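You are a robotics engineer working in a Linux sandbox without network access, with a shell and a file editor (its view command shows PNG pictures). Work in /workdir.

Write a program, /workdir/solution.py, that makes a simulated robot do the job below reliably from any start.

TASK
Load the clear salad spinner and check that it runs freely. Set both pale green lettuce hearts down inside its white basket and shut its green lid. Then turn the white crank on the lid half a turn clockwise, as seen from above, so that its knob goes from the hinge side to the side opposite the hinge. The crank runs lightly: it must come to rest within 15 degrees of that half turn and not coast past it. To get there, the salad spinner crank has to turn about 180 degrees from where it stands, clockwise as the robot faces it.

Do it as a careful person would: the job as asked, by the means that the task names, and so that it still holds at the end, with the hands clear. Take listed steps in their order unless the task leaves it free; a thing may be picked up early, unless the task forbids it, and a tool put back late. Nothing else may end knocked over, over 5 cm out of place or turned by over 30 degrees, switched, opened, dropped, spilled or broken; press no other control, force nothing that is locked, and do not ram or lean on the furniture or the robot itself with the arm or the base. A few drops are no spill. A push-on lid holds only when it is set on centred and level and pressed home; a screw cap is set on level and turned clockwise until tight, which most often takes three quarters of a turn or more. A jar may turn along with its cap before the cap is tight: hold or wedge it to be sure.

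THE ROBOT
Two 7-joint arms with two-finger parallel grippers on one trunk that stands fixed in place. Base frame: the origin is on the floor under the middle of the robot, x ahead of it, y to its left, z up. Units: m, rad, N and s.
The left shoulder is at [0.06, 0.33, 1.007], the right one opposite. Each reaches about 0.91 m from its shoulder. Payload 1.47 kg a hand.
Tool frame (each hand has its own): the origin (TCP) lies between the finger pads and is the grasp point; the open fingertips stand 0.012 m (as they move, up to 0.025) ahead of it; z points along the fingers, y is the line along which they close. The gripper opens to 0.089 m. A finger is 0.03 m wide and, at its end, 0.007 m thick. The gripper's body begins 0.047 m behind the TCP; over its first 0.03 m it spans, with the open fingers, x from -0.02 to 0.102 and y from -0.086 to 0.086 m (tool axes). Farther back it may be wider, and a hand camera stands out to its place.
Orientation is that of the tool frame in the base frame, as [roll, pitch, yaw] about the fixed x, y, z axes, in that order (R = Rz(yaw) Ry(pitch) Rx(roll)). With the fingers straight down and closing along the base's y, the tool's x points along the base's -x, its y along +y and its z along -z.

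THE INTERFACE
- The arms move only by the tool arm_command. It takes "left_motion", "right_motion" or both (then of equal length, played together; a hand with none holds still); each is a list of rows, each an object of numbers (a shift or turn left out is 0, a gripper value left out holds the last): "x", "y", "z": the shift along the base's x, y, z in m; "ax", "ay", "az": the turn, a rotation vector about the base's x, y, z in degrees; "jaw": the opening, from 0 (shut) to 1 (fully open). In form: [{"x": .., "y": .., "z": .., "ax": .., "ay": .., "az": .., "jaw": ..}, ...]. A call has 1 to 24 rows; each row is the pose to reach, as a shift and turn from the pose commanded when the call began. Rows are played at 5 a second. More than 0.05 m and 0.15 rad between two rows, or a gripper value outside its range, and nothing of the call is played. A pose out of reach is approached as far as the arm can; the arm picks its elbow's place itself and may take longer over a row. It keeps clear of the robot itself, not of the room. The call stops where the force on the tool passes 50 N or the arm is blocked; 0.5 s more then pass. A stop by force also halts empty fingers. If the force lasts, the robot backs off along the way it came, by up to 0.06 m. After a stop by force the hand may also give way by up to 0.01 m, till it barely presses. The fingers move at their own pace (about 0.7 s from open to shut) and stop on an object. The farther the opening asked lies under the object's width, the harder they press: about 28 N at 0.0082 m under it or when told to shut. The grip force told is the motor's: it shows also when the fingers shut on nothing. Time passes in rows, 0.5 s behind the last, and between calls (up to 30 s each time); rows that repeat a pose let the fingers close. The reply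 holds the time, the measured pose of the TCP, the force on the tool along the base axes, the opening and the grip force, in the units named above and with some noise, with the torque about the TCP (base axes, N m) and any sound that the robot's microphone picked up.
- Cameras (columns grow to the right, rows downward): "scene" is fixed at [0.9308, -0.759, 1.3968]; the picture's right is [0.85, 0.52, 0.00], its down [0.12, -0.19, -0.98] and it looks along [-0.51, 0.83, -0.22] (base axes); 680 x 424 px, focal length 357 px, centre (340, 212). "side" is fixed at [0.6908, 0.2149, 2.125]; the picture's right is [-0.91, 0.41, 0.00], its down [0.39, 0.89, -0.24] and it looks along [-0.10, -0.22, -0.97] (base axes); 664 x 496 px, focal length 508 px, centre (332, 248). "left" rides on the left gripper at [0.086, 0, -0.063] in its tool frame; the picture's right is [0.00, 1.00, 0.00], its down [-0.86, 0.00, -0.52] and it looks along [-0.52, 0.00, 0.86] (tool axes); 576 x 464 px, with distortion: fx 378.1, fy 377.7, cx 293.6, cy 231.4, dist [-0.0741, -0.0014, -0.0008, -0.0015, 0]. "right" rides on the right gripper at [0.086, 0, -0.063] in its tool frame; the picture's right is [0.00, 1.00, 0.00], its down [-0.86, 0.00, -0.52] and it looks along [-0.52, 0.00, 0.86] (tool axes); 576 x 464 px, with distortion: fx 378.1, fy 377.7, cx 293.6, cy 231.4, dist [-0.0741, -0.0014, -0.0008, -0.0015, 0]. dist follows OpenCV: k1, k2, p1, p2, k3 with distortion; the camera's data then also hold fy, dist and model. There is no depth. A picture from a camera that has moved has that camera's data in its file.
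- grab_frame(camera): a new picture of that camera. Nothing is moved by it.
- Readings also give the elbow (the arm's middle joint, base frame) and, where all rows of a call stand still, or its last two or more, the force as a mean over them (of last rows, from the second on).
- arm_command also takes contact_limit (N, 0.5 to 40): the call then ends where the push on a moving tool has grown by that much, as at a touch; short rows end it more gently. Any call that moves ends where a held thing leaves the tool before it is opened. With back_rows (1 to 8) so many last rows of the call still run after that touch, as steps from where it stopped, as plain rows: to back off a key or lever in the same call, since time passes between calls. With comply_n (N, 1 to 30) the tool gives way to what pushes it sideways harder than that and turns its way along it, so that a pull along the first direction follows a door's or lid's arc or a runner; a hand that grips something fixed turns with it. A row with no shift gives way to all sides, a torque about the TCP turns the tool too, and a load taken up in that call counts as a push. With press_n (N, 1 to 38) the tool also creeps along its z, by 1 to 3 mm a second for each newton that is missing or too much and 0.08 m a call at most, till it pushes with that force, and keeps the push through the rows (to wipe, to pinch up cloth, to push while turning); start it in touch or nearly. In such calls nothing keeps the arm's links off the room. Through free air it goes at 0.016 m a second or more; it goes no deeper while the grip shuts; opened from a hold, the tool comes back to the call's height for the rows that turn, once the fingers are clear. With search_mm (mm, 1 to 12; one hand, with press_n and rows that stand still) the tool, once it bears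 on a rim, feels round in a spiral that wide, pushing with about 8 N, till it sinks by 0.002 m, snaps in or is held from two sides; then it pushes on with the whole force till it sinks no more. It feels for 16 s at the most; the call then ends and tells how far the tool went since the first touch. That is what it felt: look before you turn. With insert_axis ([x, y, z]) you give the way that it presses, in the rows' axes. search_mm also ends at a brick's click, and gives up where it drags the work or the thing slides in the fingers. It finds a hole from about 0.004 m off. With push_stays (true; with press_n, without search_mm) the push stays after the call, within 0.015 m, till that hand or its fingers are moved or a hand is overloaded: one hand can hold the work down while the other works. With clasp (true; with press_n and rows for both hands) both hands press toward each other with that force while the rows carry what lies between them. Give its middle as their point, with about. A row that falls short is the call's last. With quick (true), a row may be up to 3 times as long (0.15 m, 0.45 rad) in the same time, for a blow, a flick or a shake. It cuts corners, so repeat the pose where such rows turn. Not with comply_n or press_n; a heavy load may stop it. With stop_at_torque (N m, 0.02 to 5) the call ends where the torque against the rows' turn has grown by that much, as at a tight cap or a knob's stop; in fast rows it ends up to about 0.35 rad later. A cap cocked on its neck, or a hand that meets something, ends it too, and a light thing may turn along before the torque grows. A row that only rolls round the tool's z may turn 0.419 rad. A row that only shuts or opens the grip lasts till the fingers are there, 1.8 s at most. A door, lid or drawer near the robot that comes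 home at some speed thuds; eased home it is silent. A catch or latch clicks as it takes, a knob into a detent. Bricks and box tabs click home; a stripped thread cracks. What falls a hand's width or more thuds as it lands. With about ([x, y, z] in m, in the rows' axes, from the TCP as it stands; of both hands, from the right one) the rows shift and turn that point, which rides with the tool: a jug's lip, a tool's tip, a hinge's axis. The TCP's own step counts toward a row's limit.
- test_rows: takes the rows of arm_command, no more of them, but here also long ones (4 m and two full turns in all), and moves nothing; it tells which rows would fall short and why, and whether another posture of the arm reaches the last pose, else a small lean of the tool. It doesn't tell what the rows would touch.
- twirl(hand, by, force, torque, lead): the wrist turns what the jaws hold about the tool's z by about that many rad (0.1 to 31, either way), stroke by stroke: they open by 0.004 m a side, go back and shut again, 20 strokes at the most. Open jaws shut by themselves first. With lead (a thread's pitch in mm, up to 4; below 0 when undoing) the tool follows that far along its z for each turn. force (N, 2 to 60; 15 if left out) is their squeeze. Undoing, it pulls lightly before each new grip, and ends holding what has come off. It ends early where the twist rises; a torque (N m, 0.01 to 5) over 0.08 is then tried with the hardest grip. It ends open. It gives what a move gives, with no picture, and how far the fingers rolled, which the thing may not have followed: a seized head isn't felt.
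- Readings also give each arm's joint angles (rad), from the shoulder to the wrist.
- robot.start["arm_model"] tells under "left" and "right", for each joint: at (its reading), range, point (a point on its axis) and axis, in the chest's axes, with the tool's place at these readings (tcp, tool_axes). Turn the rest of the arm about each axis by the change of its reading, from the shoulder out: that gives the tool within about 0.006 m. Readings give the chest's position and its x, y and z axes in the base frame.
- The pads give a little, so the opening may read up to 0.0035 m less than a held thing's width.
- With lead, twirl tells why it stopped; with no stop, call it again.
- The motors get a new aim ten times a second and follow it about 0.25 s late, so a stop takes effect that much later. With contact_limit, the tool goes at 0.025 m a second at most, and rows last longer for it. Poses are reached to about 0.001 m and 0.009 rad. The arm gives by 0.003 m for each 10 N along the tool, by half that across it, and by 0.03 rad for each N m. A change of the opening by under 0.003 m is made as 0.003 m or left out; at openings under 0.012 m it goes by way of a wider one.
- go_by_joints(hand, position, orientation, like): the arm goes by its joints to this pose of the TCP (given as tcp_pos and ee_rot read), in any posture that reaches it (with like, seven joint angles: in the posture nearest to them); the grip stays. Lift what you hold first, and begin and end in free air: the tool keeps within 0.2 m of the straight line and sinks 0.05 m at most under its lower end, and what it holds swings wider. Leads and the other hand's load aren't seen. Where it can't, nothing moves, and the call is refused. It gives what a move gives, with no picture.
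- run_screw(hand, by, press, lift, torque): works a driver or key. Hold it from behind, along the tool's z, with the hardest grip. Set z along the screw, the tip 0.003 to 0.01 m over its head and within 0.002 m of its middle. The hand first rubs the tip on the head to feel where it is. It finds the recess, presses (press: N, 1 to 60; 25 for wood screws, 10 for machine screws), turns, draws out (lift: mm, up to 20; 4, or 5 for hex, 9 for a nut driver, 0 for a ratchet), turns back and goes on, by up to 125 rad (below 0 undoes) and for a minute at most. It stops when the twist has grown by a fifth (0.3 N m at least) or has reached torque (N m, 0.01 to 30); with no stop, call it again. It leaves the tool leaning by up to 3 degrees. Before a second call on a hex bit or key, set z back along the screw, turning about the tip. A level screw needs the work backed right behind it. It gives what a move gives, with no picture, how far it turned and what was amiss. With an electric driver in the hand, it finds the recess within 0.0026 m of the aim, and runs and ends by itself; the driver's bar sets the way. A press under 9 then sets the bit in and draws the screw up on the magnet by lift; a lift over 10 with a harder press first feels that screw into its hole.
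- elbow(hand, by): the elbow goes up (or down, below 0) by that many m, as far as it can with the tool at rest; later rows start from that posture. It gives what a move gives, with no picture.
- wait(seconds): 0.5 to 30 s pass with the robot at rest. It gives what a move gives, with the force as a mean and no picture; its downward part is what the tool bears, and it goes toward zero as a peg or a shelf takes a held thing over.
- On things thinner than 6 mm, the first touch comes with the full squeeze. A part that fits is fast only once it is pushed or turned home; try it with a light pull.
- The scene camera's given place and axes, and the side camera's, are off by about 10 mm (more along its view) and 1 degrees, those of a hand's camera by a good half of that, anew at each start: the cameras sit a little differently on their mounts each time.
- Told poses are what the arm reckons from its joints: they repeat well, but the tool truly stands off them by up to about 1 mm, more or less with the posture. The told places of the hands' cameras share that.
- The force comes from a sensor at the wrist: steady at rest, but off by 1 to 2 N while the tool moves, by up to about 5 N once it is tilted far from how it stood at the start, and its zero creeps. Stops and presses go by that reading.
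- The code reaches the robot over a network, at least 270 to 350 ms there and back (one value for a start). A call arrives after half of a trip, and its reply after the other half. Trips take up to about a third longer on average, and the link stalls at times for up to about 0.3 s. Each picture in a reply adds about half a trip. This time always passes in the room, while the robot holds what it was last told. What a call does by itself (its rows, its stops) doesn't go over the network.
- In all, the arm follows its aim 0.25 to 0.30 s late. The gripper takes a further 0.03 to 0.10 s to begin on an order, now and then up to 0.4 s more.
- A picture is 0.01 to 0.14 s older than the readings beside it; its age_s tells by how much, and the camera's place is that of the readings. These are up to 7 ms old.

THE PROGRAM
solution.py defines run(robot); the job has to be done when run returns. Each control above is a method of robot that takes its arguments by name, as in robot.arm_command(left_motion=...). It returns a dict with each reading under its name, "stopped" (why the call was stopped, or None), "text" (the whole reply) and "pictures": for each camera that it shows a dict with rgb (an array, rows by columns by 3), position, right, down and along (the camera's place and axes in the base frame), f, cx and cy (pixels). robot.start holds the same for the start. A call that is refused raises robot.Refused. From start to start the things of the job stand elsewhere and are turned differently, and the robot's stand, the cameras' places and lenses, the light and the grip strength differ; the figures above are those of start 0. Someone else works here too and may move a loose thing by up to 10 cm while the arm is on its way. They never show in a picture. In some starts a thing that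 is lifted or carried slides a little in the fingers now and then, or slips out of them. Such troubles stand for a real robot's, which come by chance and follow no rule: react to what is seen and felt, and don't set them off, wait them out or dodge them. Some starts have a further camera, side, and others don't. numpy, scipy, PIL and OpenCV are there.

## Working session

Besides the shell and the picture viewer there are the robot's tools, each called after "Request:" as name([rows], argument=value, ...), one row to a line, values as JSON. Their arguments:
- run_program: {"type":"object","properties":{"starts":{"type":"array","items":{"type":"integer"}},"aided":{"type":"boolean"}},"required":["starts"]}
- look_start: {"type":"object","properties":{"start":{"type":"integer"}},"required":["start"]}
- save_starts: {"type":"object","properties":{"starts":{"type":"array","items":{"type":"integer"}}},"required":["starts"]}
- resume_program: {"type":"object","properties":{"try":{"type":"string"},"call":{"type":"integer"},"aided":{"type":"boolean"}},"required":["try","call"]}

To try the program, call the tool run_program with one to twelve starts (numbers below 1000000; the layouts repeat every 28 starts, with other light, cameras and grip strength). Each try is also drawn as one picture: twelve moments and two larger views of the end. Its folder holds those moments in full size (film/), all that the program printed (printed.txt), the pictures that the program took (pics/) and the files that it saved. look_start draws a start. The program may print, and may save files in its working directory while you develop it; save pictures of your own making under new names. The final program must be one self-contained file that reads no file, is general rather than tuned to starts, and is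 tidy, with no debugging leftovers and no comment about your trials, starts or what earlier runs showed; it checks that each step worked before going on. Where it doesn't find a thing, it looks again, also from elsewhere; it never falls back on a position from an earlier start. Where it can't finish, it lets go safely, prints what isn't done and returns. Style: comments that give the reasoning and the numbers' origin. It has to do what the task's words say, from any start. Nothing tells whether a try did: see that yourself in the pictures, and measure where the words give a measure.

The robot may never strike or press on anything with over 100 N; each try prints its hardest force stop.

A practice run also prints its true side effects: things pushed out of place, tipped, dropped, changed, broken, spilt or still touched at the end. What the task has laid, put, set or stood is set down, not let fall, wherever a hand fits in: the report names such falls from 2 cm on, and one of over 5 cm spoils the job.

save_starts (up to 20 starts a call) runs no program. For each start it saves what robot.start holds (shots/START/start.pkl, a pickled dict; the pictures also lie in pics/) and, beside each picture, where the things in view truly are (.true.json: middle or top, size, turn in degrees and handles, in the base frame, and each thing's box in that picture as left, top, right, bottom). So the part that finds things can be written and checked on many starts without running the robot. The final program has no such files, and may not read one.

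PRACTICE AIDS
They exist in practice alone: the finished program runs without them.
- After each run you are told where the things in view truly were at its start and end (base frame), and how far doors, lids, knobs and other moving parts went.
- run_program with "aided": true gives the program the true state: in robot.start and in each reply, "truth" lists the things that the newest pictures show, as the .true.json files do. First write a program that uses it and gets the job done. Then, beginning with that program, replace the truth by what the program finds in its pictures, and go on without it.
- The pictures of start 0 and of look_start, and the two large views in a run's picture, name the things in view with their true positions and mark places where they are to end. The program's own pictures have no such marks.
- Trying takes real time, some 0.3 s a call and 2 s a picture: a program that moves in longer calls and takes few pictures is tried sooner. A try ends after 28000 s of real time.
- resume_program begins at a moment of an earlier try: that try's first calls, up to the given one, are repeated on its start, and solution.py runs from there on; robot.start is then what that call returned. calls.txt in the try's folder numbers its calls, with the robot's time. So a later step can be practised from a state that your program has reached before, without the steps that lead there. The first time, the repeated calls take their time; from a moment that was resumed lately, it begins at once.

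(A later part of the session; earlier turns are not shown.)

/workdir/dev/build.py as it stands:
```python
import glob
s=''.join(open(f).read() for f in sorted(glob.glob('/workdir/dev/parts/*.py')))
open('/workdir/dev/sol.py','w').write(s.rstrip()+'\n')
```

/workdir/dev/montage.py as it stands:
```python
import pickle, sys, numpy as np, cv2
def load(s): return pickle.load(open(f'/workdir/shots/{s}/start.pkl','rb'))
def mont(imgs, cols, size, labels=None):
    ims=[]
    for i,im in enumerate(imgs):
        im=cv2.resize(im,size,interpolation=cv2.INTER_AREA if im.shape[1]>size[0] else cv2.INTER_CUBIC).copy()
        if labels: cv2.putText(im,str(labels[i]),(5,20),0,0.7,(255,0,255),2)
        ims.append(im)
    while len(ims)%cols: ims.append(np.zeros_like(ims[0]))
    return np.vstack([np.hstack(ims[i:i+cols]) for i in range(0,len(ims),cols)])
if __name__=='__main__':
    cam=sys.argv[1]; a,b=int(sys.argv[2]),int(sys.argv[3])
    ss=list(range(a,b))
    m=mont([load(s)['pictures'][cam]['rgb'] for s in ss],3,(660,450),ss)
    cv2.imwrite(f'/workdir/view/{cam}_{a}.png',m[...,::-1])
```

```bash
cd /workdir; cat dev/parts/70_job* 
```

```text
# ---------------------------------------------------------------- the job

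def note(*words):
    pass


class Job:
    """The three steps in their order; each is checked, and tried afresh after trouble."""

    def __init__(self, robot):
        self.robot = robot
        self.room = Room()
        self.arms = [Arm(robot, self.room, hand) for hand in HANDS]
        self.spinner = self.clutter = None
        self.hearts = []  # on the counter, as last seen
        self.inside = []  # patches of lettuce in the basket
        self.failed = []  # poses at which the hand met something
        self.knob_start = None
        self.undone = ['load both lettuce hearts', 'shut the lid', 'turn the crank']

    def run(self):
        self.survey()
        for step in (self.load, self.shut_lid, self.turn_crank):
            step()
            self.undone.pop(0)

    def retrying(self, attempt, tries):
        """Repeat an attempt until it tells that its step is done."""
        why = 'it took too many tries'
        for _ in range(tries):
            try:
                if attempt():
                    return
            except (Trouble, self.robot.Refused) as trouble:
                why = str(trouble)
                print('Trying again:', why)
                self.withdraw()
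        raise Trouble(why)

    # Moving about

    def nearest(self, place):
        return min(self.arms, key=lambda arm: np.linalg.norm(place - arm.shoulder))

    def travel(self, arm, goal, opening=None, load=None, **options):
        """Go to a pose through free air, with the other arm out of the way."""
        for other in self.arms:
            if other is not arm:
                self.park(other)
        self.steer(arm, goal, opening, load, **options)

    def steer(self, arm, goal, opening=None, load=None, **options):
        balls = hand_balls(arm.reading('width'))
        balls = np.vstack([balls] + [more for more in (load, opening and hand_balls(opening)) if np.ndim(more)])
        for route in plan_route(arm, goal, balls, self.spinner, self.clutter)[:6]:
            if arm.can_follow(route):
                return arm.go(route, opening, **options)
        raise Trouble(f'the {arm.hand} arm found no way to a pose')

    def park(self, arm):
        """Bring the arm home, and into its plain posture if its wrist has turned over on the way."""
        if np.abs(arm.pose - arm.home)[:3].max() > 0.01 or np.abs(arm.pose - arm.home)[3:].max() > 5:
            try:
                if self.spinner is None:
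                    arm.go([arm.home])
                else:
                    self.steer(arm, arm.home)
            except Trouble:
                # Joint moves swing wide, so first get as far up and back as this posture allows.
                with contextlib.suppress(Trouble):
                    arm.follow([np.r_[arm.home[:3], arm.pose[3:]]])
                arm.unwind()
        joints = arm.reading('joint angles')
        if abs(joints[4]) > 1.3 or joints[5] < 0.3:
            arm.unwind()

    def withdraw(self):
        """Take both hands home."""
        for arm in self.arms:
            self.park(arm)

    def back_out(self, arm, by=0.05):
        """After trouble close to things, leave the way the fingers point."""
        with contextlib.suppress(Trouble):
            arm.follow([backed(arm.pose, by)], step=0.02)

    # Looking

    def survey(self):
        """Look over the counter, from farther out and round if the spinner or a heart is still missing."""
        # Offsets from the shoulder (ahead, outward), heading (outward) and pitch of each look, 0.45 m over the counter.
        rounds = ([(0.24, 0.09, 45, 50), (0.39, 0.03, -5, 50), (0.36, -0.11, -40, 65)],
                  [(0.1, 0.22, 90, 45), (0.3, 0.22, 30, 55), (0.45, 0.1, 10, 65), (0.42, -0.1, -20, 45)])
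        views = []
        if not self.room.views:
            for arm in self.arms:
                self.room.add(View(self.room, arm.hand, self.robot.start['pictures'][arm.hand], arm.reading('width')))
                # Unroll the wrist while the fingers still hang down.
                arm.go([make_pose(arm.home[:3] - 0.02 * UP, np.clip(arm.pose[5], -90, 90)), arm.home])
        for looks in rounds:
            for arm in self.arms:
                for ahead, aside, heading, pitch in looks:
                    pose = make_pose(arm.shoulder + [ahead, aside * arm.side, 0.353], heading * arm.side, pitch)
                    if self.spinner is None:
                        arm.go([pose], FULL_OPENING)
                    elif clearance(self.spinner.distance, hand_balls(FULL_OPENING), pose)[0] > 0.03:
                        self.travel(arm, pose, FULL_OPENING)
                    views.append(arm.look())
                self.park(arm)
            self.spinner = search_spinner(self.room, views) or self.spinner
            if self.spinner is not None:
                self.clutter = Clutter(self.room)
                self.clutter.carve(self.room.views, self.spinner)
                self.hearts = gather_hearts(views, self.spinner)
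                note('survey', self.spinner.state, [h.centre for h in self.hearts], self.room.counter)
                if len(self.hearts) + self.loaded() >= 2:
                    return
        if self.spinner is None:
            raise Trouble('the open salad spinner was not found')

    def look_down(self, arm, target, height, keep=()):
        self.travel(arm, plan_view(arm, target, height, self.spinner, self.clutter, keep), FULL_OPENING)
        return arm.look()

    def look_at_lid(self, arm, angles):
        """Measure the spinner anew from before its lid; returns the picture."""
        for turn, pitch, away in ((0, 0, 0.36), (20, -8, 0.42), (-20, -8, 0.42)):
            target = self.spinner.with_lid_at(angles[0]).on_lid([0.135, 0, 0])
            pose = make_pose(target, self.spinner.hinge + turn - 15 * arm.side, 40 + 0.55 * angles[0] + pitch)
            pose = shifted(pose, -axes_of(pose) @ (CAMERA_PLACE + away * CAMERA_AXES[:, 2]))
            self.travel(arm, lean_to_reach(arm, pose), FULL_OPENING)
            view = arm.look()
            if self.track(view, angles):
                return view
        raise Trouble('the spinner was not found again')

    def track(self, view, angles):
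        found = track_spinner(self.spinner, view, angles)
        note('track', found and found.state)
        self.spinner = found or self.spinner
        return found is not None

    def loaded(self):
        """Hearts in the basket, by the green that they show: 0.0024 to 0.0031 m2 each, less where they overlap."""
        area = sum(patch.area for patch in self.inside)
        return int(area > 0.0012) + int(area > 0.0039)

    def look_in_basket(self, arm):
        floor = self.spinner.centre + FLOOR_HEIGHT * UP
        self.inside = lettuce_in_basket(self.look_down(arm, floor, 0.3, floor + ring(0.06, 4)), self.spinner)
        note('inside', [(p.centre, p.area) for p in self.inside])

    # The lettuce

    def load(self):
        self.retrying(self.load_one, 8)

    def load_one(self):
        if not self.hearts:
            self.look_in_basket(self.nearest(self.spinner.centre))
            if self.loaded() == 2:
                return True
            self.survey()
            if not self.hearts:
                raise Trouble('a lettuce heart was not found')
        heart = self.hearts.pop(0)
        arm = self.nearest(heart.centre)
        self.look_at_lid(arm, [self.spinner.angle])
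        grasp = self.reach_for(heart)
        before = sum(patch.area for patch in self.inside)
        try:
            self.carry(grasp)
        except (Trouble, self.robot.Refused):
            self.put_back(grasp)
            self.hearts = []
            raise
        self.look_in_basket(grasp.arm)
        if sum(patch.area for patch in self.inside) < before + 0.0005:
            self.hearts = []
            raise Trouble('the heart is not seen in the basket')
        return before > 0.0012

    def reach_for(self, heart):
        """Put the open fingers round a heart, following it if it is moved meanwhile."""
        for _ in range(5):
            arm = self.nearest(heart.centre)
            view = self.look_down(arm, heart.centre, 0.27, heart.centre + ring(0.04, 4))
            self.clutter.carve([view], self.spinner)
            seen = min(hearts_on_counter(view, self.spinner), default=None,
                       key=lambda h: np.linalg.norm(h.centre - heart.centre))
            if seen is None or np.linalg.norm(seen.centre - heart.centre) > 0.16:
                raise Trouble('a heart is no longer where it was')
            moved, heart = np.linalg.norm(seen.centre - heart.centre), seen
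            note('heart', heart.centre, heart.area, heart.whole, moved)
            if moved > 0.03:
                continue
            grasps = plan_grasps(self.arms, heart, self.spinner, self.clutter, self.failed)[:12]
            grasp = next((g for g in grasps if g.arm.can_follow([g.hover, g.pose])), None)
            if grasp is None:
                raise Trouble('no grasp reaches the heart')
            arm = grasp.arm
            note('grasp', arm.hand, grasp.pose, grasp.hover, grasp.opening, grasp.pitch, grasp.side)
            self.travel(arm, grasp.hover, grasp.opening)
            if not self.still_there(arm, heart):
                continue
            # A touch within 8 mm of the goal still leaves the pads on the heart's middle.
            arm.follow([grasp.pose], contact_limit=2.5, step=0.01)
            if np.linalg.norm((arm.pose - grasp.pose)[:3]) > 0.008:
                self.failed.append(grasp.pose)
            elif self.still_there(arm, heart):
                return grasp
            arm.go([grasp.hover], step=0.02)
        raise Trouble('the fingers did not get round the heart')

    def still_there(self, arm, heart):
        """Whether a new picture shows lettuce within the heart's outline, as far as the fingers let it be seen."""
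        view = arm.look(learn=False)
        spots = heart.centre + 0.75 * (heart.outline - heart.centre)
        share = view.sample(lettuce_mask(view, self.spinner), spots)[view.sample(view.clear, spots)]
        note('still', len(share) / len(spots), share.mean() if len(share) else None)
        return len(share) > 0 and share.mean() > 0.85

    def squeeze(self, arm):
        """Close on the heart with about 5 N: ten times its weight, and under the 7 N that dent soft food."""
        stiffness = 2300  # N/m, of pads and lettuce together
        opening = arm.reading('width')
        while True:
            opening -= 0.003  # the least step that the gripper makes
            if opening < 0.028:
                raise Trouble('the fingers closed on no heart')
            force = arm.jaw(opening)
            if force > 3.5:
                return
            if force > 0.7:
                # A whole further step would press too hard; a finer one has to start from wider open.
                touch = opening + force / stiffness
                arm.jaw(touch + 0.001)
                opening = touch - 0.0022
                if arm.jaw(opening) > 3:
                    return

    def hold(self, arm):
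        if arm.reading('gripper_force') < 1:
            raise Trouble('the heart slipped out of the fingers')

    def carry(self, grasp):
        """Take the heart, lower it until the basket bears it, and let go."""
        arm = grasp.arm
        self.squeeze(arm)
        arm.go([grasp.hover], step=0.015)
        self.hold(arm)
        released = arm.reading('width') + 0.01
        for _ in range(3):
            shafts = plan_setting_down(grasp, released, self.spinner, self.inside, self.failed)[:8]
            shaft = next((s for s in shafts if arm.can_follow(s)), None)
            if shaft is None:
                raise Trouble('no way into the basket')
            note('shaft', shaft[0], shaft[-1])
            self.travel(arm, shaft[0], load=grasp.load, step=0.025)
            self.hold(arm)
            arm.follow([*shaft[1:], shifted(shaft[-1], -0.012 * UP)], contact_limit=2, step=0.01)
            self.hold(arm)
            # Any higher than half a heart, and the hand has met the bowl or the other heart.
            landed = arm.pose[2] - shaft[-1][2] < 0.015
            note('landed', arm.pose[2] - shaft[-1][2])
            if landed:
                arm.jaw(released)
            else:
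                self.failed.append(shaft[-1])
            arm.go([pose for pose in shaft[::-1] if pose[2] > arm.pose[2] + 0.005] or [shaft[0]], step=0.015)
            if landed:
                return
        raise Trouble('the heart could not be set down in the basket')

    def put_back(self, grasp):
        """After trouble, set a heart that is still held down where it came from; else just get clear."""
        arm = grasp.arm
        if arm.reading('gripper_force') > 1:
            if np.linalg.norm((arm.pose - grasp.pose)[:3]) > HOVER + 0.01:
                self.travel(arm, grasp.hover, load=grasp.load, step=0.025)
            arm.follow([shifted(grasp.pose, -0.005 * UP)], contact_limit=2, step=0.01)
        arm.jaw(arm.reading('width') + 0.01)
        with contextlib.suppress(Trouble):
            arm.follow([lean_to_reach(arm, shifted(arm.pose, HOVER * way_out(arm.pose)))], step=0.02)

    # The lid

    def shut_lid(self):
        self.retrying(self.work_lid, 8)

    def work_lid(self):
        """Do the next part of shutting, going by the angle at which the lid is seen."""
        arm = self.nearest(self.spinner.centre)
        self.look_at_lid(arm, [self.spinner.angle, *range(0, 101, 10)])
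        try:
            if self.spinner.angle > 70:
                self.pull_lid(arm)
            elif self.spinner.angle > 8:
                self.lower_lid(arm)
            else:
                return self.press_lid(arm)
        except Trouble:
            arm.jaw(0.076)
            self.back_out(arm, 0.06)
            raise
        return False

    def pull_lid(self, arm):
        """Grip the tab across its width and draw the lid over to 60 degrees, where the hinge's friction holds it.

        The tab's faces can't be reached while it stands upright.  The hand turns along with the lid,
        since a tab that has to twist between the pads works its way out.
        """
        def stroke(pitch):
            return np.array([backed(make_pose(self.spinner.with_lid_at(angle).on_lid([TAB_END - 0.006, 0, 0.002]),
                                              self.spinner.hinge, pitch + 0.65 * (self.spinner.angle - angle)), 0.004)
                             for angle in np.linspace(self.spinner.angle, 60, 11)])
        # The lowest pitch in reach keeps the wrist from bending backward.
        pitch = next((p for p in range(70, 121, 5) if arm.spare(stroke(p)).min() > 0.012), 120)
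        self.travel(arm, backed(stroke(pitch)[0], 0.12), 0.08)
        self.confirm_lid(arm)
        poses = stroke(pitch)
        arm.go([backed(poses[0], 0.05)])
        arm.go([poses[0]], contact_limit=4, step=0.01)
        if arm.jaw(TAB_WIDTH - 0.003) < 3:
            raise Trouble('the fingers closed on no tab')
        arm.go(poses[1:])
        self.spinner = self.spinner.with_lid_at(60)
        arm.jaw(0.076)
        arm.go([backed(poses[-1], 0.09)], step=0.02)

    def confirm_lid(self, arm):
        """Check from close by that the spinner stands where the plan has it, and refine that."""
        before = self.spinner
        if self.track(arm.look(learn=False), [before.angle]):
            change = np.abs(self.spinner.state - before.state)
            if change[:2].max() > 0.015 or change[2:].max() > 6:
                raise Trouble('the spinner has moved')

    def lower_lid(self, arm):
        """Cage the tab loosely by its faces and ease the lid down onto its catch.

        The upper finger pushes at first; below about 35 degrees the lid would fall, and rests on the lower one.
        With a pitch of 58 degrees the tab stays within 32 degrees of the fingers all the way,
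        where it takes up 0.021 m of the 0.03 m opening.
        """
        side = min((1, -1), key=lambda s: abs(self.spinner.hinge + 90 * s - arm.outward(self.spinner.centre)))

        def cage(angle):
            place = self.spinner.with_lid_at(angle).on_lid([TAB_END - 0.006, 0, 0.002])
            return backed(make_pose(place, self.spinner.hinge + 90 * side, 0, -58 * side), 0.016)
        self.travel(arm, backed(cage(self.spinner.angle), 0.1), 0.06)
        self.confirm_lid(arm)
        arm.go([cage(self.spinner.angle)], contact_limit=4, step=0.01)
        arm.jaw(0.03)
        # The catch bears the lid at 2.5 degrees.
        arm.go([cage(angle) for angle in np.arange(self.spinner.angle - 3, 8, -3)] + [cage(8)])
        arm.go([cage(3)], step=0.005)
        self.spinner = self.spinner.with_lid_at(2.5)
        arm.jaw(0.055)
        arm.go([backed(cage(3), 0.08)], step=0.02)

    def press_lid(self, arm):
        """Press the lid through its catch, no harder than it takes.

        The spot is 0.1 m from the middle: near the catch, yet over the bowl's foot so that nothing tips.
        """
        spot = self.spinner.centre - 0.1 * toward(self.spinner.hinge) + LID_TOP * UP
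        pose = lean_to_reach(arm, make_pose(spot + 0.07 * UP, arm.outward(spot)), 0.012)
        axes = axes_of(pose)
        # The TCP's place when the lowest corner of the shut fingertips meets the shut lid.
        seated = backed(np.r_[spot + 0.015 * abs(axes[2, 0]) * UP, pose[3:]], tip_length(0))
        above = shifted(seated, 0.04 * UP)
        self.travel(arm, above, 0.0)
        arm.follow([shifted(seated, -0.008 * UP)], contact_limit=3, step=0.01)
        arm.heard = ''
        shut = False
        for force in (10, 16, 23, 30, 38):
            arm.command([{'z': 0.0}] * 6, arm.pose[5], press_n=force)
            # On its catch the lid stands 0.01 m higher at this spot, and yields 0.004 m before it snaps.
            rise = arm.pose[2] - seated[2]
            note('press', force, rise, arm.heard)
            shut = abs(rise) < 0.003 or ('click' in arm.heard and abs(rise) < 0.006)
            if shut or rise < 0:
                break
        arm.go([above], step=0.02)
        if not shut:
            raise Trouble('the lid did not go home')
        self.spinner = self.spinner.with_lid_at(0)
        return True

    # The crank

    def turn_crank(self):
        self.turned = 0.0
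        self.retrying(self.work_crank, 10)

    def work_crank(self):
        """Measure how far the crank has come; if that isn't half a turn, move it on."""
        arm = self.nearest(self.spinner.centre)
        for height, back in ((0.3, 0.02), (0.34, 0.06)):
            middle = self.spinner.centre + LID_TOP * UP - back * toward(self.spinner.hinge)
            view = self.look_down(arm, middle, height)
            knob = find_knob(self.spinner, view) if self.track(view, [0]) else None
            if knob is not None:
                break
        else:
            self.look_at_lid(arm, [0])
            raise Trouble("the crank's knob was not found")
        # Counted from the hinge, so that it holds even if the bowl has turned on the counter.
        self.turned += wrap(self.spinner.hinge - knob - self.turned)
        note('knob', knob, self.turned)
        if abs(self.turned - 180) < 5:
            return True
        # Clockwise from above, headings fall.  Aim a degree short rather than past the mark.
        for share in (1, 0.5, 0.25):
            turn = -(179 - self.turned) * share
            for arm, poses, opening in plan_strokes(self.arms, self.spinner, knob, turn)[:6]:
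                above = lean_to_reach(arm, shifted(poses[0], 0.06 * way_out(poses[0])), 0.01)
                if arm.can_follow([above, *poses]):
                    note('stroke', arm.hand, poses[0], poses[-1], opening)
                    self.stroke(arm, above, poses, opening)
                    self.turned -= turn
                    return False
        raise Trouble('no stroke reaches the knob')

    def stroke(self, arm, above, poses, opening):
        self.travel(arm, above, opening + 0.02)
        try:
            arm.go([poses[0]], contact_limit=3, step=0.01)
            arm.jaw(opening)
            # At 15 degrees a second the basket's friction stops the crank as soon as the push ends.
            arm.go(poses[1:], step=0.0033, contact_limit=10)
        finally:
            arm.jaw(opening + 0.02)
            with contextlib.suppress(Trouble):
                arm.follow([lean_to_reach(arm, shifted(arm.pose, 0.06 * way_out(arm.pose)), 0.01)], step=0.02)


def run(robot):
    job = Job(robot)
    try:
        job.run()
        print('Done: both hearts are in the basket, the lid is shut and the crank has made half a turn.')
    except (Trouble, robot.Refused) as trouble:
        print(f'Stopped: {trouble}. Not done: {", ".join(job.undone)}.')
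    try:
        job.withdraw()
    except (Trouble, robot.Refused) as trouble:
        print(f'The hands could not be taken home: {trouble}.')
```

```bash
cd /workdir; python - <<'E'
p='dev/parts/70_job.py'
s=open(p).read()
s=s.replace("share.mean() > 0.85","share.mean() > 0.7")
open(p,'w').write(s)
E
python dev/build.py; cat dev/runmont.py; cat dev/data.py; ls runs/015_start1 runs/015_start1/film | head -40
```

```text
import sys,glob,cv2,os
sys.path.insert(0,'/workdir/dev')
from montage import mont
d=sys.argv[1]; pat=sys.argv[2] if len(sys.argv)>2 else '*'
cols=int(sys.argv[3]) if len(sys.argv)>3 else 3
fs=[f for f in sorted(glob.glob(f'{d}/pics/{pat}.png')) if not os.path.basename(f).startswith('000')]
if len(sys.argv)>4: fs=eval('fs['+sys.argv[4]+']')
m=mont([cv2.imread(f) for f in fs],cols,(576,464),[os.path.basename(f)[:-4] for f in fs])
cv2.imwrite('/workdir/view/m.png',m)
import sys,pickle,glob,os; sys.path.insert(0,'/workdir/dev')
import numpy as np, cv2, sol
np.set_printoptions(precision=3,suppress=True,linewidth=200)
SETS={s:f'/workdir/runs/008_start{s}/log.pkl' for s in (8,25,27,3,18)}
SETS.update({s:f'/workdir/runs/011_start{s}/log.pkl' for s in (1,2,4,7,10,13,16,19)})
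def load(files,nocal=False,limit=99):
    if isinstance(files,str): files=[files]
    room=sol.Room(); out=[]
    cache=files[0]+f'.cal{len(files)}'
    have=os.path.exists(cache)
    if have: room.mount,room.counter,room.tints=pickle.load(open(cache,'rb'))
    for f in files:
        for e in pickle.load(open(f,'rb')):
            if e['cam'] not in sol.HANDS: continue
            v=sol.View(room,e['cam'],e['pic'],e['last'].get(e['cam']+'_width',0.089)); v.truth=e['truth']; v.last=e['last']; v.n=e.get('n'); out.append(v)
            if not have and len(out)<=limit: room.add(v)
    if not have: pickle.dump((room.mount,room.counter,room.tints),open(cache,'wb'))
    return room,out
def T(v,name): return [t for t in v.truth if t['name']==name]
def save(name,ims,cols,scale=1.0):
    from montage import mont
    h,w=ims[0].shape[:2]
    cv2.imwrite(f'/workdir/view/{name}.png',mont(ims,cols,(int(w*scale),int(h*scale)))[...,::-1])
runs/015_start1:
calls.txt
film
film.png
log.pkl
log.txt
pics
printed.txt
solution.py

runs/015_start1/film:
00_0s.png
01_23s.png
02_37s.png
03_56s.png
04_76s.png
05_95s.png
06_109s.png
07_134s.png
08_158s.png
09_190s.png
10_213s.png
11_249s.png
```

Request:
run_program(starts=[0,2,3,4], aided=true)

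```text
start 0: the program ran to its end; ended at 794 s after 489 calls; force stops 0; side effects: none; picture: runs/016_start0/film.png
truly, at the start (base frame, m): lettuce heart middle [0.534, 0.386, 0.932], turned -85.0 degrees; salad spinner basket inside top [0.65, -0.05, 0.926], turned -90.0 degrees; lettuce heart middle [0.631, -0.226, 0.93], turned 162.0 degrees; salad spinner lid middle [0.782, -0.05, 1.172], turned to 90.0 degrees (shut 0.0, open 100.0); salad spinner crank middle [0.808, -0.05, 1.137], turned to -90.0 degrees (shut 0.0, open 360.0)
truly, at the end (base frame, m): lettuce heart middle [0.669, -0.016, 0.948], turned 103.0 degrees; salad spinner basket inside top [0.65, -0.05, 0.926], turned -90.0 degrees; lettuce heart middle [0.636, -0.231, 0.93], turned 150.0 degrees; salad spinner lid middle [0.783, -0.05, 1.172], turned to 90.0 degrees (shut 0.0, open 100.0); salad spinner crank middle [0.808, -0.05, 1.137], turned to -90.0 degrees (shut 0.0, open 360.0)
truly, parts that move: salad spinner lid turns from 0 (shut) to 100 (open) degrees: 90 at the start, 90 to 90 on the way, 90 at the end; salad spinner crank turns from 0 (shut) to 360 (open) degrees: -90 at the start, -90 to -90 on the way, -90 at the end; salad spinner basket turns from 0 (shut) to 360 (open) degrees: -0 at the start, -0.2 to -0 on the way, -0.2 at the end; peninsula top drawer slides from 0 (shut) to 408 (open) mm: 0 at the start, 0 to 0 on the way, 0 at the end; dumpling press lever turns from 0 (shut) to 105 (open) degrees: 105 at the start, 105 to 105 on the way, 105 at the end; coffee mill drawer slides from 0 (shut) to 75 (open) mm: 0 at the start, 0 to 0 on the way, 0 at the end; coffee mill crank turns from 0 (shut) to 360 (open) degrees: 0 at the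 start, 0 to 0 on the way, 0 at the end; peninsula third drawer slides from 0 (shut) to 408 (open) mm: 0 at the start, 0 to 0 on the way, 0 at the end
Trying again: no way into the basket
Trying again: no way into the basket
Trying again: no way into the basket
Trying again: no way into the basket
Trying again: no way into the basket
Trying again: no way into the basket
Trying again: no way into the basket
Stopped: no way into the basket. Not done: load both lettuce hearts, shut the lid, turn the crank.

start 2: the program ran to its end; ended at 264 s after 132 calls; force stops 0; side effects: lettuce heart was dropped, not set down; picture: runs/016_start2/film.png
truly, at the start (base frame, m): lettuce heart middle [0.579, 0.345, 0.932], turned -90.0 degrees; salad spinner basket inside top [0.65, 0.05, 0.926], turned -90.0 degrees; lettuce heart middle [0.657, -0.306, 0.93], turned 2.0 degrees; salad spinner lid middle [0.782, 0.05, 1.172], turned to 90.0 degrees (shut 0.0, open 100.0); salad spinner crank middle [0.808, 0.05, 1.137], turned to -90.0 degrees (shut 0.0, open 360.0)
truly, at the end (base frame, m): lettuce heart middle [0.718, 0.035, 0.958], turned -29.0 degrees; salad spinner basket inside top [0.65, 0.048, 0.926], turned -48.0 degrees; lettuce heart middle [0.613, 0.056, 0.946], turned 41.0 degrees; salad spinner lid middle [0.646, 0.048, 1.044], turned to -0.0 degrees (shut 0.0, open 100.0); salad spinner crank middle [0.619, 0.048, 1.07], turned to 88.6 degrees (shut 0.0, open 360.0)
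truly, parts that move: salad spinner lid turns from 0 (shut) to 100 (open) degrees: 90 at the start, -0 to 90 on the way, -0 at the end; salad spinner crank turns from 0 (shut) to 360 (open) degrees: -90 at the start, -90 to 88.6 on the way, 88.6 at the end; salad spinner basket turns from 0 (shut) to 360 (open) degrees: -0 at the start, -0.7 to 677.6 on the way, 677.6 at the end; coffee mill crank turns from 0 (shut) to 360 (open) degrees: 0 at the start, 0 to 0 on the way, 0 at the end; nutcracker lever turns from 0 (shut) to 105 (open) degrees: 105 at the start, 105 to 105 on the way, 105 at the end; coffee mill drawer slides from 0 (shut) to 75 (open) mm: 0 at the start, 0 to 0 on the way, 0 at the end; peninsula top drawer slides from 0 (shut) to 408 (open) mm: 0 at the start, 0 to 0 on the way, 0 at the end; peninsula third drawer slides from 0 (shut) to 408 (open) mm: 0 at the start, 0 to 0 on the way, 0 at the end
Trying again: the left arm stopped in row 9 (left hand): the held thing left the tool; the commanded pose is now the measured one
Done: both hearts are in the basket, the lid is shut and the crank has made half a turn.

start 3: the program ran to its end; ended at 248 s after 125 calls; force stops 0; side effects: none; picture: runs/016_start3/film.png
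truly, at the start (base frame, m): lettuce heart middle [0.376, 0.557, 0.932], turned 26.0 degrees; salad spinner basket inside top [0.495, 0.424, 0.926], turned -45.0 degrees; lettuce heart middle [0.684, 0.123, 0.93], turned 27.0 degrees; salad spinner lid middle [0.589, 0.518, 1.172], turned to 90.0 degrees (shut 0.0, open 100.0); salad spinner crank middle [0.607, 0.536, 1.137], turned to -90.0 degrees (shut 0.0, open 360.0); salad spinner basket middle [0.495, 0.424, 0.958], turned to -0.0 degrees (shut 0.0, open 360.0); salad spinner middle [0.499, 0.429, 0.975], turned -45.0 degrees
truly, at the end (base frame, m): lettuce heart middle [0.532, 0.434, 0.948], turned 57.0 degrees; salad spinner basket inside top [0.496, 0.424, 0.926], turned -7.0 degrees; lettuce heart middle [0.468, 0.407, 0.946], turned 82.0 degrees; salad spinner lid middle [0.493, 0.421, 1.044], turned to -0.0 degrees (shut 0.0, open 100.0); salad spinner crank middle [0.473, 0.402, 1.07], turned to 89.9 degrees (shut 0.0, open 360.0); salad spinner basket middle [0.496, 0.424, 0.958], turned to 682.0 degrees (shut 0.0, open 360.0); salad spinner middle [0.5, 0.428, 0.975], turned -45.0 degrees
truly, parts that move: salad spinner lid turns from 0 (shut) to 100 (open) degrees: 90 at the start, -0 to 90 on the way, -0 at the end; salad spinner crank turns from 0 (shut) to 360 (open) degrees: -90 at the start, -90 to 89.9 on the way, 89.9 at the end; salad spinner basket turns from 0 (shut) to 360 (open) degrees: -0 at the start, -1.9 to 682 on the way, 682 at the end; coffee mill crank turns from 0 (shut) to 360 (open) degrees: 0 at the start, 0 to 0 on the way, 0 at the end; coffee mill drawer slides from 0 (shut) to 75 (open) mm: 0 at the start, 0 to 0 on the way, 0 at the end; peninsula top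 drawer slides from 0 (shut) to 408 (open) mm: 0 at the start, 0 to 0 on the way, 0 at the end; peninsula third drawer slides from 0 (shut) to 408 (open) mm: 0 at the start, 0 to 0 on the way, 0 at the end; dumpling press lever turns from 0 (shut) to 105 (open) degrees: 105 at the start, 105 to 105 on the way, 105 at the end
Done: both hearts are in the basket, the lid is shut and the crank has made half a turn.

start 4: the program ran to its end; ended at 278 s after 137 calls; force stops 0; side effects: none; picture: runs/016_start4/film.png
truly, at the start (base frame, m): lettuce heart middle [0.643, 0.357, 0.932], turned -23.0 degrees; salad spinner basket inside top [0.65, 0.0, 0.926], turned -90.0 degrees; lettuce heart middle [0.532, -0.425, 0.93], turned 130.0 degrees; salad spinner lid middle [0.782, 0.0, 1.172], turned to 90.0 degrees (shut 0.0, open 100.0); salad spinner crank middle [0.808, 0.0, 1.137], turned to -90.0 degrees (shut 0.0, open 360.0)
truly, at the end (base frame, m): lettuce heart middle [0.612, -0.011, 0.948], turned 48.0 degrees; salad spinner basket inside top [0.649, 0.0, 0.926], turned -53.0 degrees; lettuce heart middle [0.67, -0.023, 0.946], turned -98.0 degrees; salad spinner lid middle [0.645, 0.0, 1.044], turned to -0.0 degrees (shut 0.0, open 100.0); salad spinner crank middle [0.618, 0.001, 1.07], turned to 90.9 degrees (shut 0.0, open 360.0)
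truly, parts that move: salad spinner lid turns from 0 (shut) to 100 (open) degrees: 90 at the start, -0 to 90 on the way, -0 at the end; salad spinner crank turns from 0 (shut) to 360 (open) degrees: -90 at the start, -90 to 90.9 on the way, 90.9 at the end; salad spinner basket turns from 0 (shut) to 360 (open) degrees: -0 at the start, -3.8 to 682.9 on the way, 682.9 at the end; coffee mill crank turns from 0 (shut) to 360 (open) degrees: 0 at the start, 0 to 0 on the way, 0 at the end; coffee mill drawer slides from 0 (shut) to 75 (open) mm: 0 at the start, 0 to 0 on the way, 0 at the end; peninsula top drawer slides from 0 (shut) to 408 (open) mm: 0 at the start, 0 to 0 on the way, 0 at the end; dumpling press lever turns from 0 (shut) to 105 (open) degrees: 105 at the start, 105 to 105 on the way, 105 at the end; nutcracker lever turns from 0 (shut) to 105 (open) degrees: 105 at the start, 105 to 105 on the way, 105 at the end
Done: both hearts are in the basket, the lid is shut and the crank has made half a turn.
```

```bash
cd /workdir; grep -v "test every\| look " runs/016_start0/log.txt | cut -c1-200 | sed -n 20,90p
```

```text
   # still 1.0 0.9625468164794008
29 arm L 8 {'contact_limit': 2.5} t 64.5 p [0.532, 0.3888, 0.9363] F [0.2, -0.4, 0.4] w 0.0628 0.1 q [0.3, 0.1, -0.4, 2.1, -0.2, 1.0, 1.7]
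   # still 1.0 0.8164794007490637
31 arm L 1  t 66.1 p [0.5322, 0.3887, 0.9364] F [0.0, -0.2, 0.3] w 0.06 0.0 q [0.3, 0.1, -0.4, 2.1, -0.2, 1.0, 1.7]
32 arm L 1  t 67.7 p [0.5322, 0.3887, 0.9364] F [0.2, -0.2, 0.6] w 0.0568 0.1 q [0.3, 0.1, -0.4, 2.1, -0.2, 1.0, 1.7]
33 arm L 1  t 68.7 p [0.5323, 0.3887, 0.9364] F [0.2, -0.2, 0.4] w 0.054 0.7 q [0.3, 0.1, -0.4, 2.1, -0.2, 1.0, 1.7]
34 arm L 1  t 70.3 p [0.5323, 0.3887, 0.9364] F [0.3, -0.2, 0.5] w 0.0508 0.3 q [0.3, 0.1, -0.4, 2.1, -0.2, 1.0, 1.7]
35 arm L 1  t 71.9 p [0.5322, 0.3886, 0.9366] F [0.0, -0.3, 1.0] w 0.05 3.6 q [0.3, 0.1, -0.4, 2.1, -0.2, 1.0, 1.7]
36 arm L 5  t 73.7 p [0.5345, 0.3752, 1.0098] F [0.2, -0.1, -0.3] w 0.05 3.8 q [0.4, 0.0, -0.4, 1.9, -0.2, 1.2, 1.7]
   # shaft [  0.6651  -0.0225   1.0958  15.3583  -4.218  -77.3037] [  0.6651  -0.0225   0.9558   5.8533   1.3187 -77.3037]
39 arm L 14  t 79.1 p [0.6001, 0.1766, 1.0957] F [0.0, 0.1, -0.4] w 0.05 3.6 q [0.4, 0.2, -0.2, 1.4, -0.1, 1.4, 0.5]
40 arm L 14  t 82.7 p [0.6643, -0.0223, 1.0966] F [-0.3, 0.5, -0.6] w 0.05 4.2 q [0.5, 0.7, 0.0, 0.7, -0.1, 1.4, -0.8]
41 arm L 17 {'contact_limit': 2} t 89.6 p [0.6656, -0.0227, 0.9537] F [-0.1, 0.1, -0.5] w 0.05 4.3 q [0.5, 0.9, 0.0, 0.8, -0.1, 1.4, -0.8] stopped in row 17 (left hand): the force on the tool changed 
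   # landed -0.0021470141683146426
42 arm L 1  t 90.9 p [0.6657, -0.0227, 0.9542] F [0.0, 0.1, 0.2] w 0.0604 0.1 q [0.5, 0.9, 0.0, 0.8, -0.1, 1.4, -0.8]
43 arm L 10  t 94.1 p [0.6653, -0.0223, 1.0954] F [0.2, 0.0, -0.4] w 0.0604 0.1 q [0.5, 0.7, 0.0, 0.7, -0.1, 1.5, -0.8]
45 arm L 9  t 97.4 p [0.6173, -0.0223, 1.1261] F [-0.1, 0.7, -0.3] w 0.0888 0.1 q [0.6, 0.2, -0.0, 1.5, 0.0, 0.9, -0.0]
   # inside [(array([ 0.6708, -0.018 ,  0.9458]), np.float64(0.002719938252638202))]
48 arm L 13  t 102.7 p [0.3307, 0.3287, 1.359] F [-0.2, 0.9, -0.2] w 0.0888 0.0 q [0.4, -0.9, -0.1, 1.9, -0.3, 1.4, 0.2]
50 arm R 9  t 105.8 p [0.5442, -0.1052, 1.2748] F [-0.4, -1.2, -0.1] w 0.0888 0.1 q [-0.5, -0.6, 0.8, 2.4, -0.1, -0.4, 0.4]
   # track [ 0.6529 -0.0523  0.461  90.4054]
53 arm R 9  t 109.7 p [0.594, -0.2345, 1.102] F [0.0, -0.6, 0.7] w 0.0888 0.1 q [0.2, -0.2, -0.1, 2.1, -0.0, 0.7, 0.0]
   # heart [ 0.6314 -0.2261  0.9298] 0.002959908857257306 True 0.004177963958875926
   # grasp right [  0.6361  -0.2285   0.939  -21.9808  21.9282 150.    ] [  0.6309  -0.2369   1.0133 -21.9808  21.9282 150.    ] 0.06885937307793986 30 -8
57 arm R 13  t 115.7 p [0.4549, -0.2629, 1.1016] F [-0.1, -0.5, 0.0] w 0.0688 0.0 q [0.4, -0.4, -0.3, 2.0, 0.1, 1.3, -1.3]
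58 arm R 13  t 119.1 p [0.6307, -0.2366, 1.0134] F [-0.4, 0.1, 0.3] w 0.0688 0.1 q [0.1, 0.8, -0.3, 0.7, 0.6, 2.0, -2.6]
   # still 1.0 1.0
60 arm R 8 {'contact_limit': 2.5} t 123.8 p [0.6366, -0.2291, 0.9393] F [-0.1, -0.3, 0.8] w 0.0688 0.4 q [0.2, 0.8, -0.3, 1.0, 0.6, 1.8, -2.7] stopped in row 8 (right hand): the force on the tool chan
   # still 0.9635036496350365 1.0
62 arm R 1  t 125.9 p [0.6367, -0.2293, 0.9398] F [0.0, -0.7, 1.8] w 0.066 0.6 q [0.2, 0.8, -0.3, 1.0, 0.6, 1.8, -2.7]
63 arm R 1  t 127.5 p [0.6365, -0.23, 0.94] F [-0.9, -1.0, 3.3] w 0.0636 1.2 q [0.2, 0.8, -0.3, 1.0, 0.6, 1.8, -2.7]
64 arm R 1  t 128.5 p [0.6365, -0.2299, 0.94] F [-0.7, -1.5, 3.2] w 0.0636 1.0 q [0.2, 0.8, -0.3, 1.0, 0.6, 1.8, -2.7]
65 arm R 1  t 130.0 p [0.6366, -0.2297, 0.9404] F [-0.9, -1.4, 3.1] w 0.0612 1.3 q [0.2, 0.8, -0.3, 1.0, 0.6, 1.8, -2.7]
66 arm R 1  t 131.6 p [0.6366, -0.23, 0.941] F [0.1, -1.7, 3.0] w 0.0584 0.9 q [0.2, 0.8, -0.3, 1.0, 0.6, 1.8, -2.7]
67 arm R 1  t 132.6 p [0.6366, -0.23, 0.941] F [0.1, -1.5, 3.3] w 0.0584 1.5 q [0.2, 0.8, -0.3, 1.0, 0.6, 1.8, -2.7]
68 arm R 1  t 134.2 p [0.6368, -0.2297, 0.9411] F [-0.7, -1.6, 3.1] w 0.056 0.8 q [0.2, 0.8, -0.3, 1.0, 0.6, 1.8, -2.7]
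69 arm R 1  t 135.8 p [0.6365, -0.2305, 0.9414] F [-1.5, -2.2, 4.8] w 0.0536 1.7 q [0.2, 0.8, -0.3, 1.0, 0.6, 1.8, -2.7]
70 arm R 1  t 136.8 p [0.6365, -0.2305, 0.9414] F [-1.6, -2.3, 4.5] w 0.0536 1.5 q [0.2, 0.8, -0.3, 1.0, 0.6, 1.8, -2.7]
71 arm R 1  t 137.8 p [0.6365, -0.2305, 0.9414] F [-1.8, -2.2, 4.8] w 0.0536 1.9 q [0.2, 0.8, -0.3, 1.0, 0.6, 1.8, -2.7]
72 arm R 1  t 139.0 p [0.6367, -0.2307, 0.9413] F [-1.3, -2.3, 5.2] w 0.0492 1.8 q [0.2, 0.8, -0.3, 1.0, 0.6, 1.8, -2.7]
73 arm R 1  t 140.1 p [0.6367, -0.2307, 0.9413] F [-1.3, -2.5, 5.1] w 0.0492 1.8 q [0.2, 0.8, -0.3, 1.0, 0.6, 1.8, -2.7]
74 arm R 1  t 141.2 p [0.6367, -0.2307, 0.9413] F [-1.4, -2.4, 5.3] w 0.0492 1.5 q [0.2, 0.8, -0.3, 1.0, 0.6, 1.8, -2.7]
75 arm R 1  t 142.4 p [0.6366, -0.2303, 0.9417] F [-0.8, -2.8, 5.2] w 0.0448 2.3 q [0.2, 0.8, -0.3, 1.0, 0.6, 1.8, -2.7]
76 arm R 1  t 144.4 p [0.6365, -0.2303, 0.9416] F [-0.3, 0.4, -0.2] w 0.0472 0.2 q [0.2, 0.8, -0.3, 1.0, 0.6, 1.8, -2.7]
77 arm R 1  t 145.8 p [0.6365, -0.2303, 0.9417] F [-0.1, 0.3, 0.0] w 0.0444 2.2 q [0.2, 0.8, -0.3, 1.0, 0.6, 1.8, -2.7]
78 arm R 1  t 147.0 p [0.6364, -0.2304, 0.9419] F [0.1, 0.1, 0.1] w 0.0436 7.7 q [0.2, 0.8, -0.3, 1.0, 0.6, 1.8, -2.7]
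79 arm R 5  t 148.9 p [0.6306, -0.2357, 1.0107] F [0.1, 0.0, -0.3] w 0.0436 7.8 q [0.1, 0.8, -0.3, 0.8, 0.6, 2.0, -2.6]
80 test right hand would fall short: row 18 (row 18: the arm is stretched; short by 0.007 m and 3.613 rad; another posture of the arm reaches the last pose)
81 test right hand would fall short: row 17 (row 17: the arm is stretched; short by 0.007 m and 3.578 rad; another posture of the arm reaches the last pose)
82 test right hand would fall short: row 18 (row 18: the arm is stretched; short by 0.004 m and 3.595 rad; another posture of the arm reaches the last pose)
83 test right hand would fall short: row 17 (row 17: the arm is stretched; short by 0.006 m and 3.543 rad; another posture of the arm reaches the last pose)
84 test right hand would fall short: row 17 (row 17: the arm is stretched; short by 0.006 m and 3.543 rad; another posture of the arm reaches the last pose)
85 test right hand would fall short: row 17 (row 17: the arm is stretched; short by 0.006 m and 3.491 rad; another posture of the arm reaches the last pose)
86 test right hand would fall short: row 18 (row 18: the arm is stretched; short by 0.006 m and 3.578 rad; another posture of the arm reaches the last pose)
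87 test right hand would fall short: row 18 (row 18: the arm is stretched; short by 0.006 m and 3.63 rad; another posture of the arm reaches the last pose)
88 arm R 8 {'contact_limit': 2} t 156.4 p [0.636, -0.2289, 0.9419] F [0.0, 0.1, 0.5] w 0.0436 7.9 q [0.1, 0.8, -0.3, 1.0, 0.5, 1.8, -2.7] stopped in row 8 (right hand): the force on the tool changed b
89 arm R 1  t 157.7 p [0.636, -0.2289, 0.9419] F [0.1, 0.1, 0.0] w 0.0536 0.1 q [0.1, 0.8, -0.3, 1.0, 0.5, 1.8, -2.7]
90 arm R 4  t 159.3 p [0.6302, -0.2378, 1.0154] F [0.0, -0.1, -0.2] w 0.0536 0.0 q [0.1, 0.8, -0.2, 0.8, 0.5, 2.0, -2.6]
92 arm R 15  t 163.7 p [0.4798, -0.2841, 1.1886] F [0.2, -0.2, 0.1] w 0.054 0.1 q [0.4, -0.3, -0.3, 1.8, 0.1, 1.4, -1.2]
93 arm R 15  t 167.7 p [0.3305, -0.3297, 1.3598] F [0.0, -0.7, -0.1] w 0.0536 0.0 q [-0.0, -0.9, 0.0, 1.9, 0.0, 1.4, -0.0]
95 arm R 12  t 171.7 p [0.616, -0.0693, 1.1255] F [-0.5, -0.8, 0.3] w 0.0888 0.1 q [0.1, 0.1, 0.4, 1.7, -0.0, 0.8, 0.0]
   # inside [(array([ 0.6726, -0.02  ,  0.9458]), np.float64(0.0027885302829217364))]
98 arm R 12  t 177.0 p [0.3302, -0.3299, 1.3593] F [0.1, -0.7, 0.1] w 0.0888 0.1 q [-0.0, -0.9, 0.0, 1.9, 0.0, 1.4, -0.0]
100 arm L 11  t 181.1 p [0.2989, 0.4214, 1.3603] F [0.3, 0.2, -0.3] w 0.0888 0.1 q [-0.0, -0.9, 0.1, 1.9, -0.5, 1.5, 0.7]
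103 arm L 13  t 185.7 p [0.4509, 0.3598, 1.3606] F [-0.6, 0.9, -0.4] w 0.0888 0.1 q [0.5, -0.7, -0.3, 1.9, -0.3, 1.1, 0.1]
106 arm L 10  t 189.8 p [0.4197, 0.2201, 1.3599] F [-0.8, 1.6, 0.0] w 0.0888 0.1 q [0.8, -0.9, -0.4, 2.1, -0.1, 0.8, -0.3]
109 arm L 11  t 194.1 p [0.3294, 0.33, 1.3599] F [-0.3, 0.7, -0.1] w 0.0888 0.1 q [0.4, -0.9, -0.1, 1.9, -0.3, 1.4, 0.2]
111 arm R 11  t 198.3 p [0.2992, -0.4204, 1.3606] F [0.3, -0.3, 0.2] w 0.0888 0.1 q [-0.4, -1.0, 0.2, 1.9, -0.2, 1.4, 0.4]
114 arm R 13  t 202.9 p [0.4496, -0.36, 1.3604] F [-0.6, -0.8, 0.2] w 0.0888 0.0 q [0.0, -0.7, -0.1, 1.9, 0.1, 1.1, -0.2]
117 arm R 10  t 207.0 p [0.4204, -0.2205, 1.3595] F [-0.7, -1.0, -0.2] w 0.0888 0.0 q [0.4, -0.8, -0.2, 2.1, 0.4, 0.8, -0.6]
120 arm R 11  t 211.5 p [0.3304, -0.3296, 1.3605] F [-0.1, -0.9, -0.1] w 0.0888 0.1 q [-0.1, -0.9, 0.0, 1.9, 0.0, 1.4, -0.0]
```

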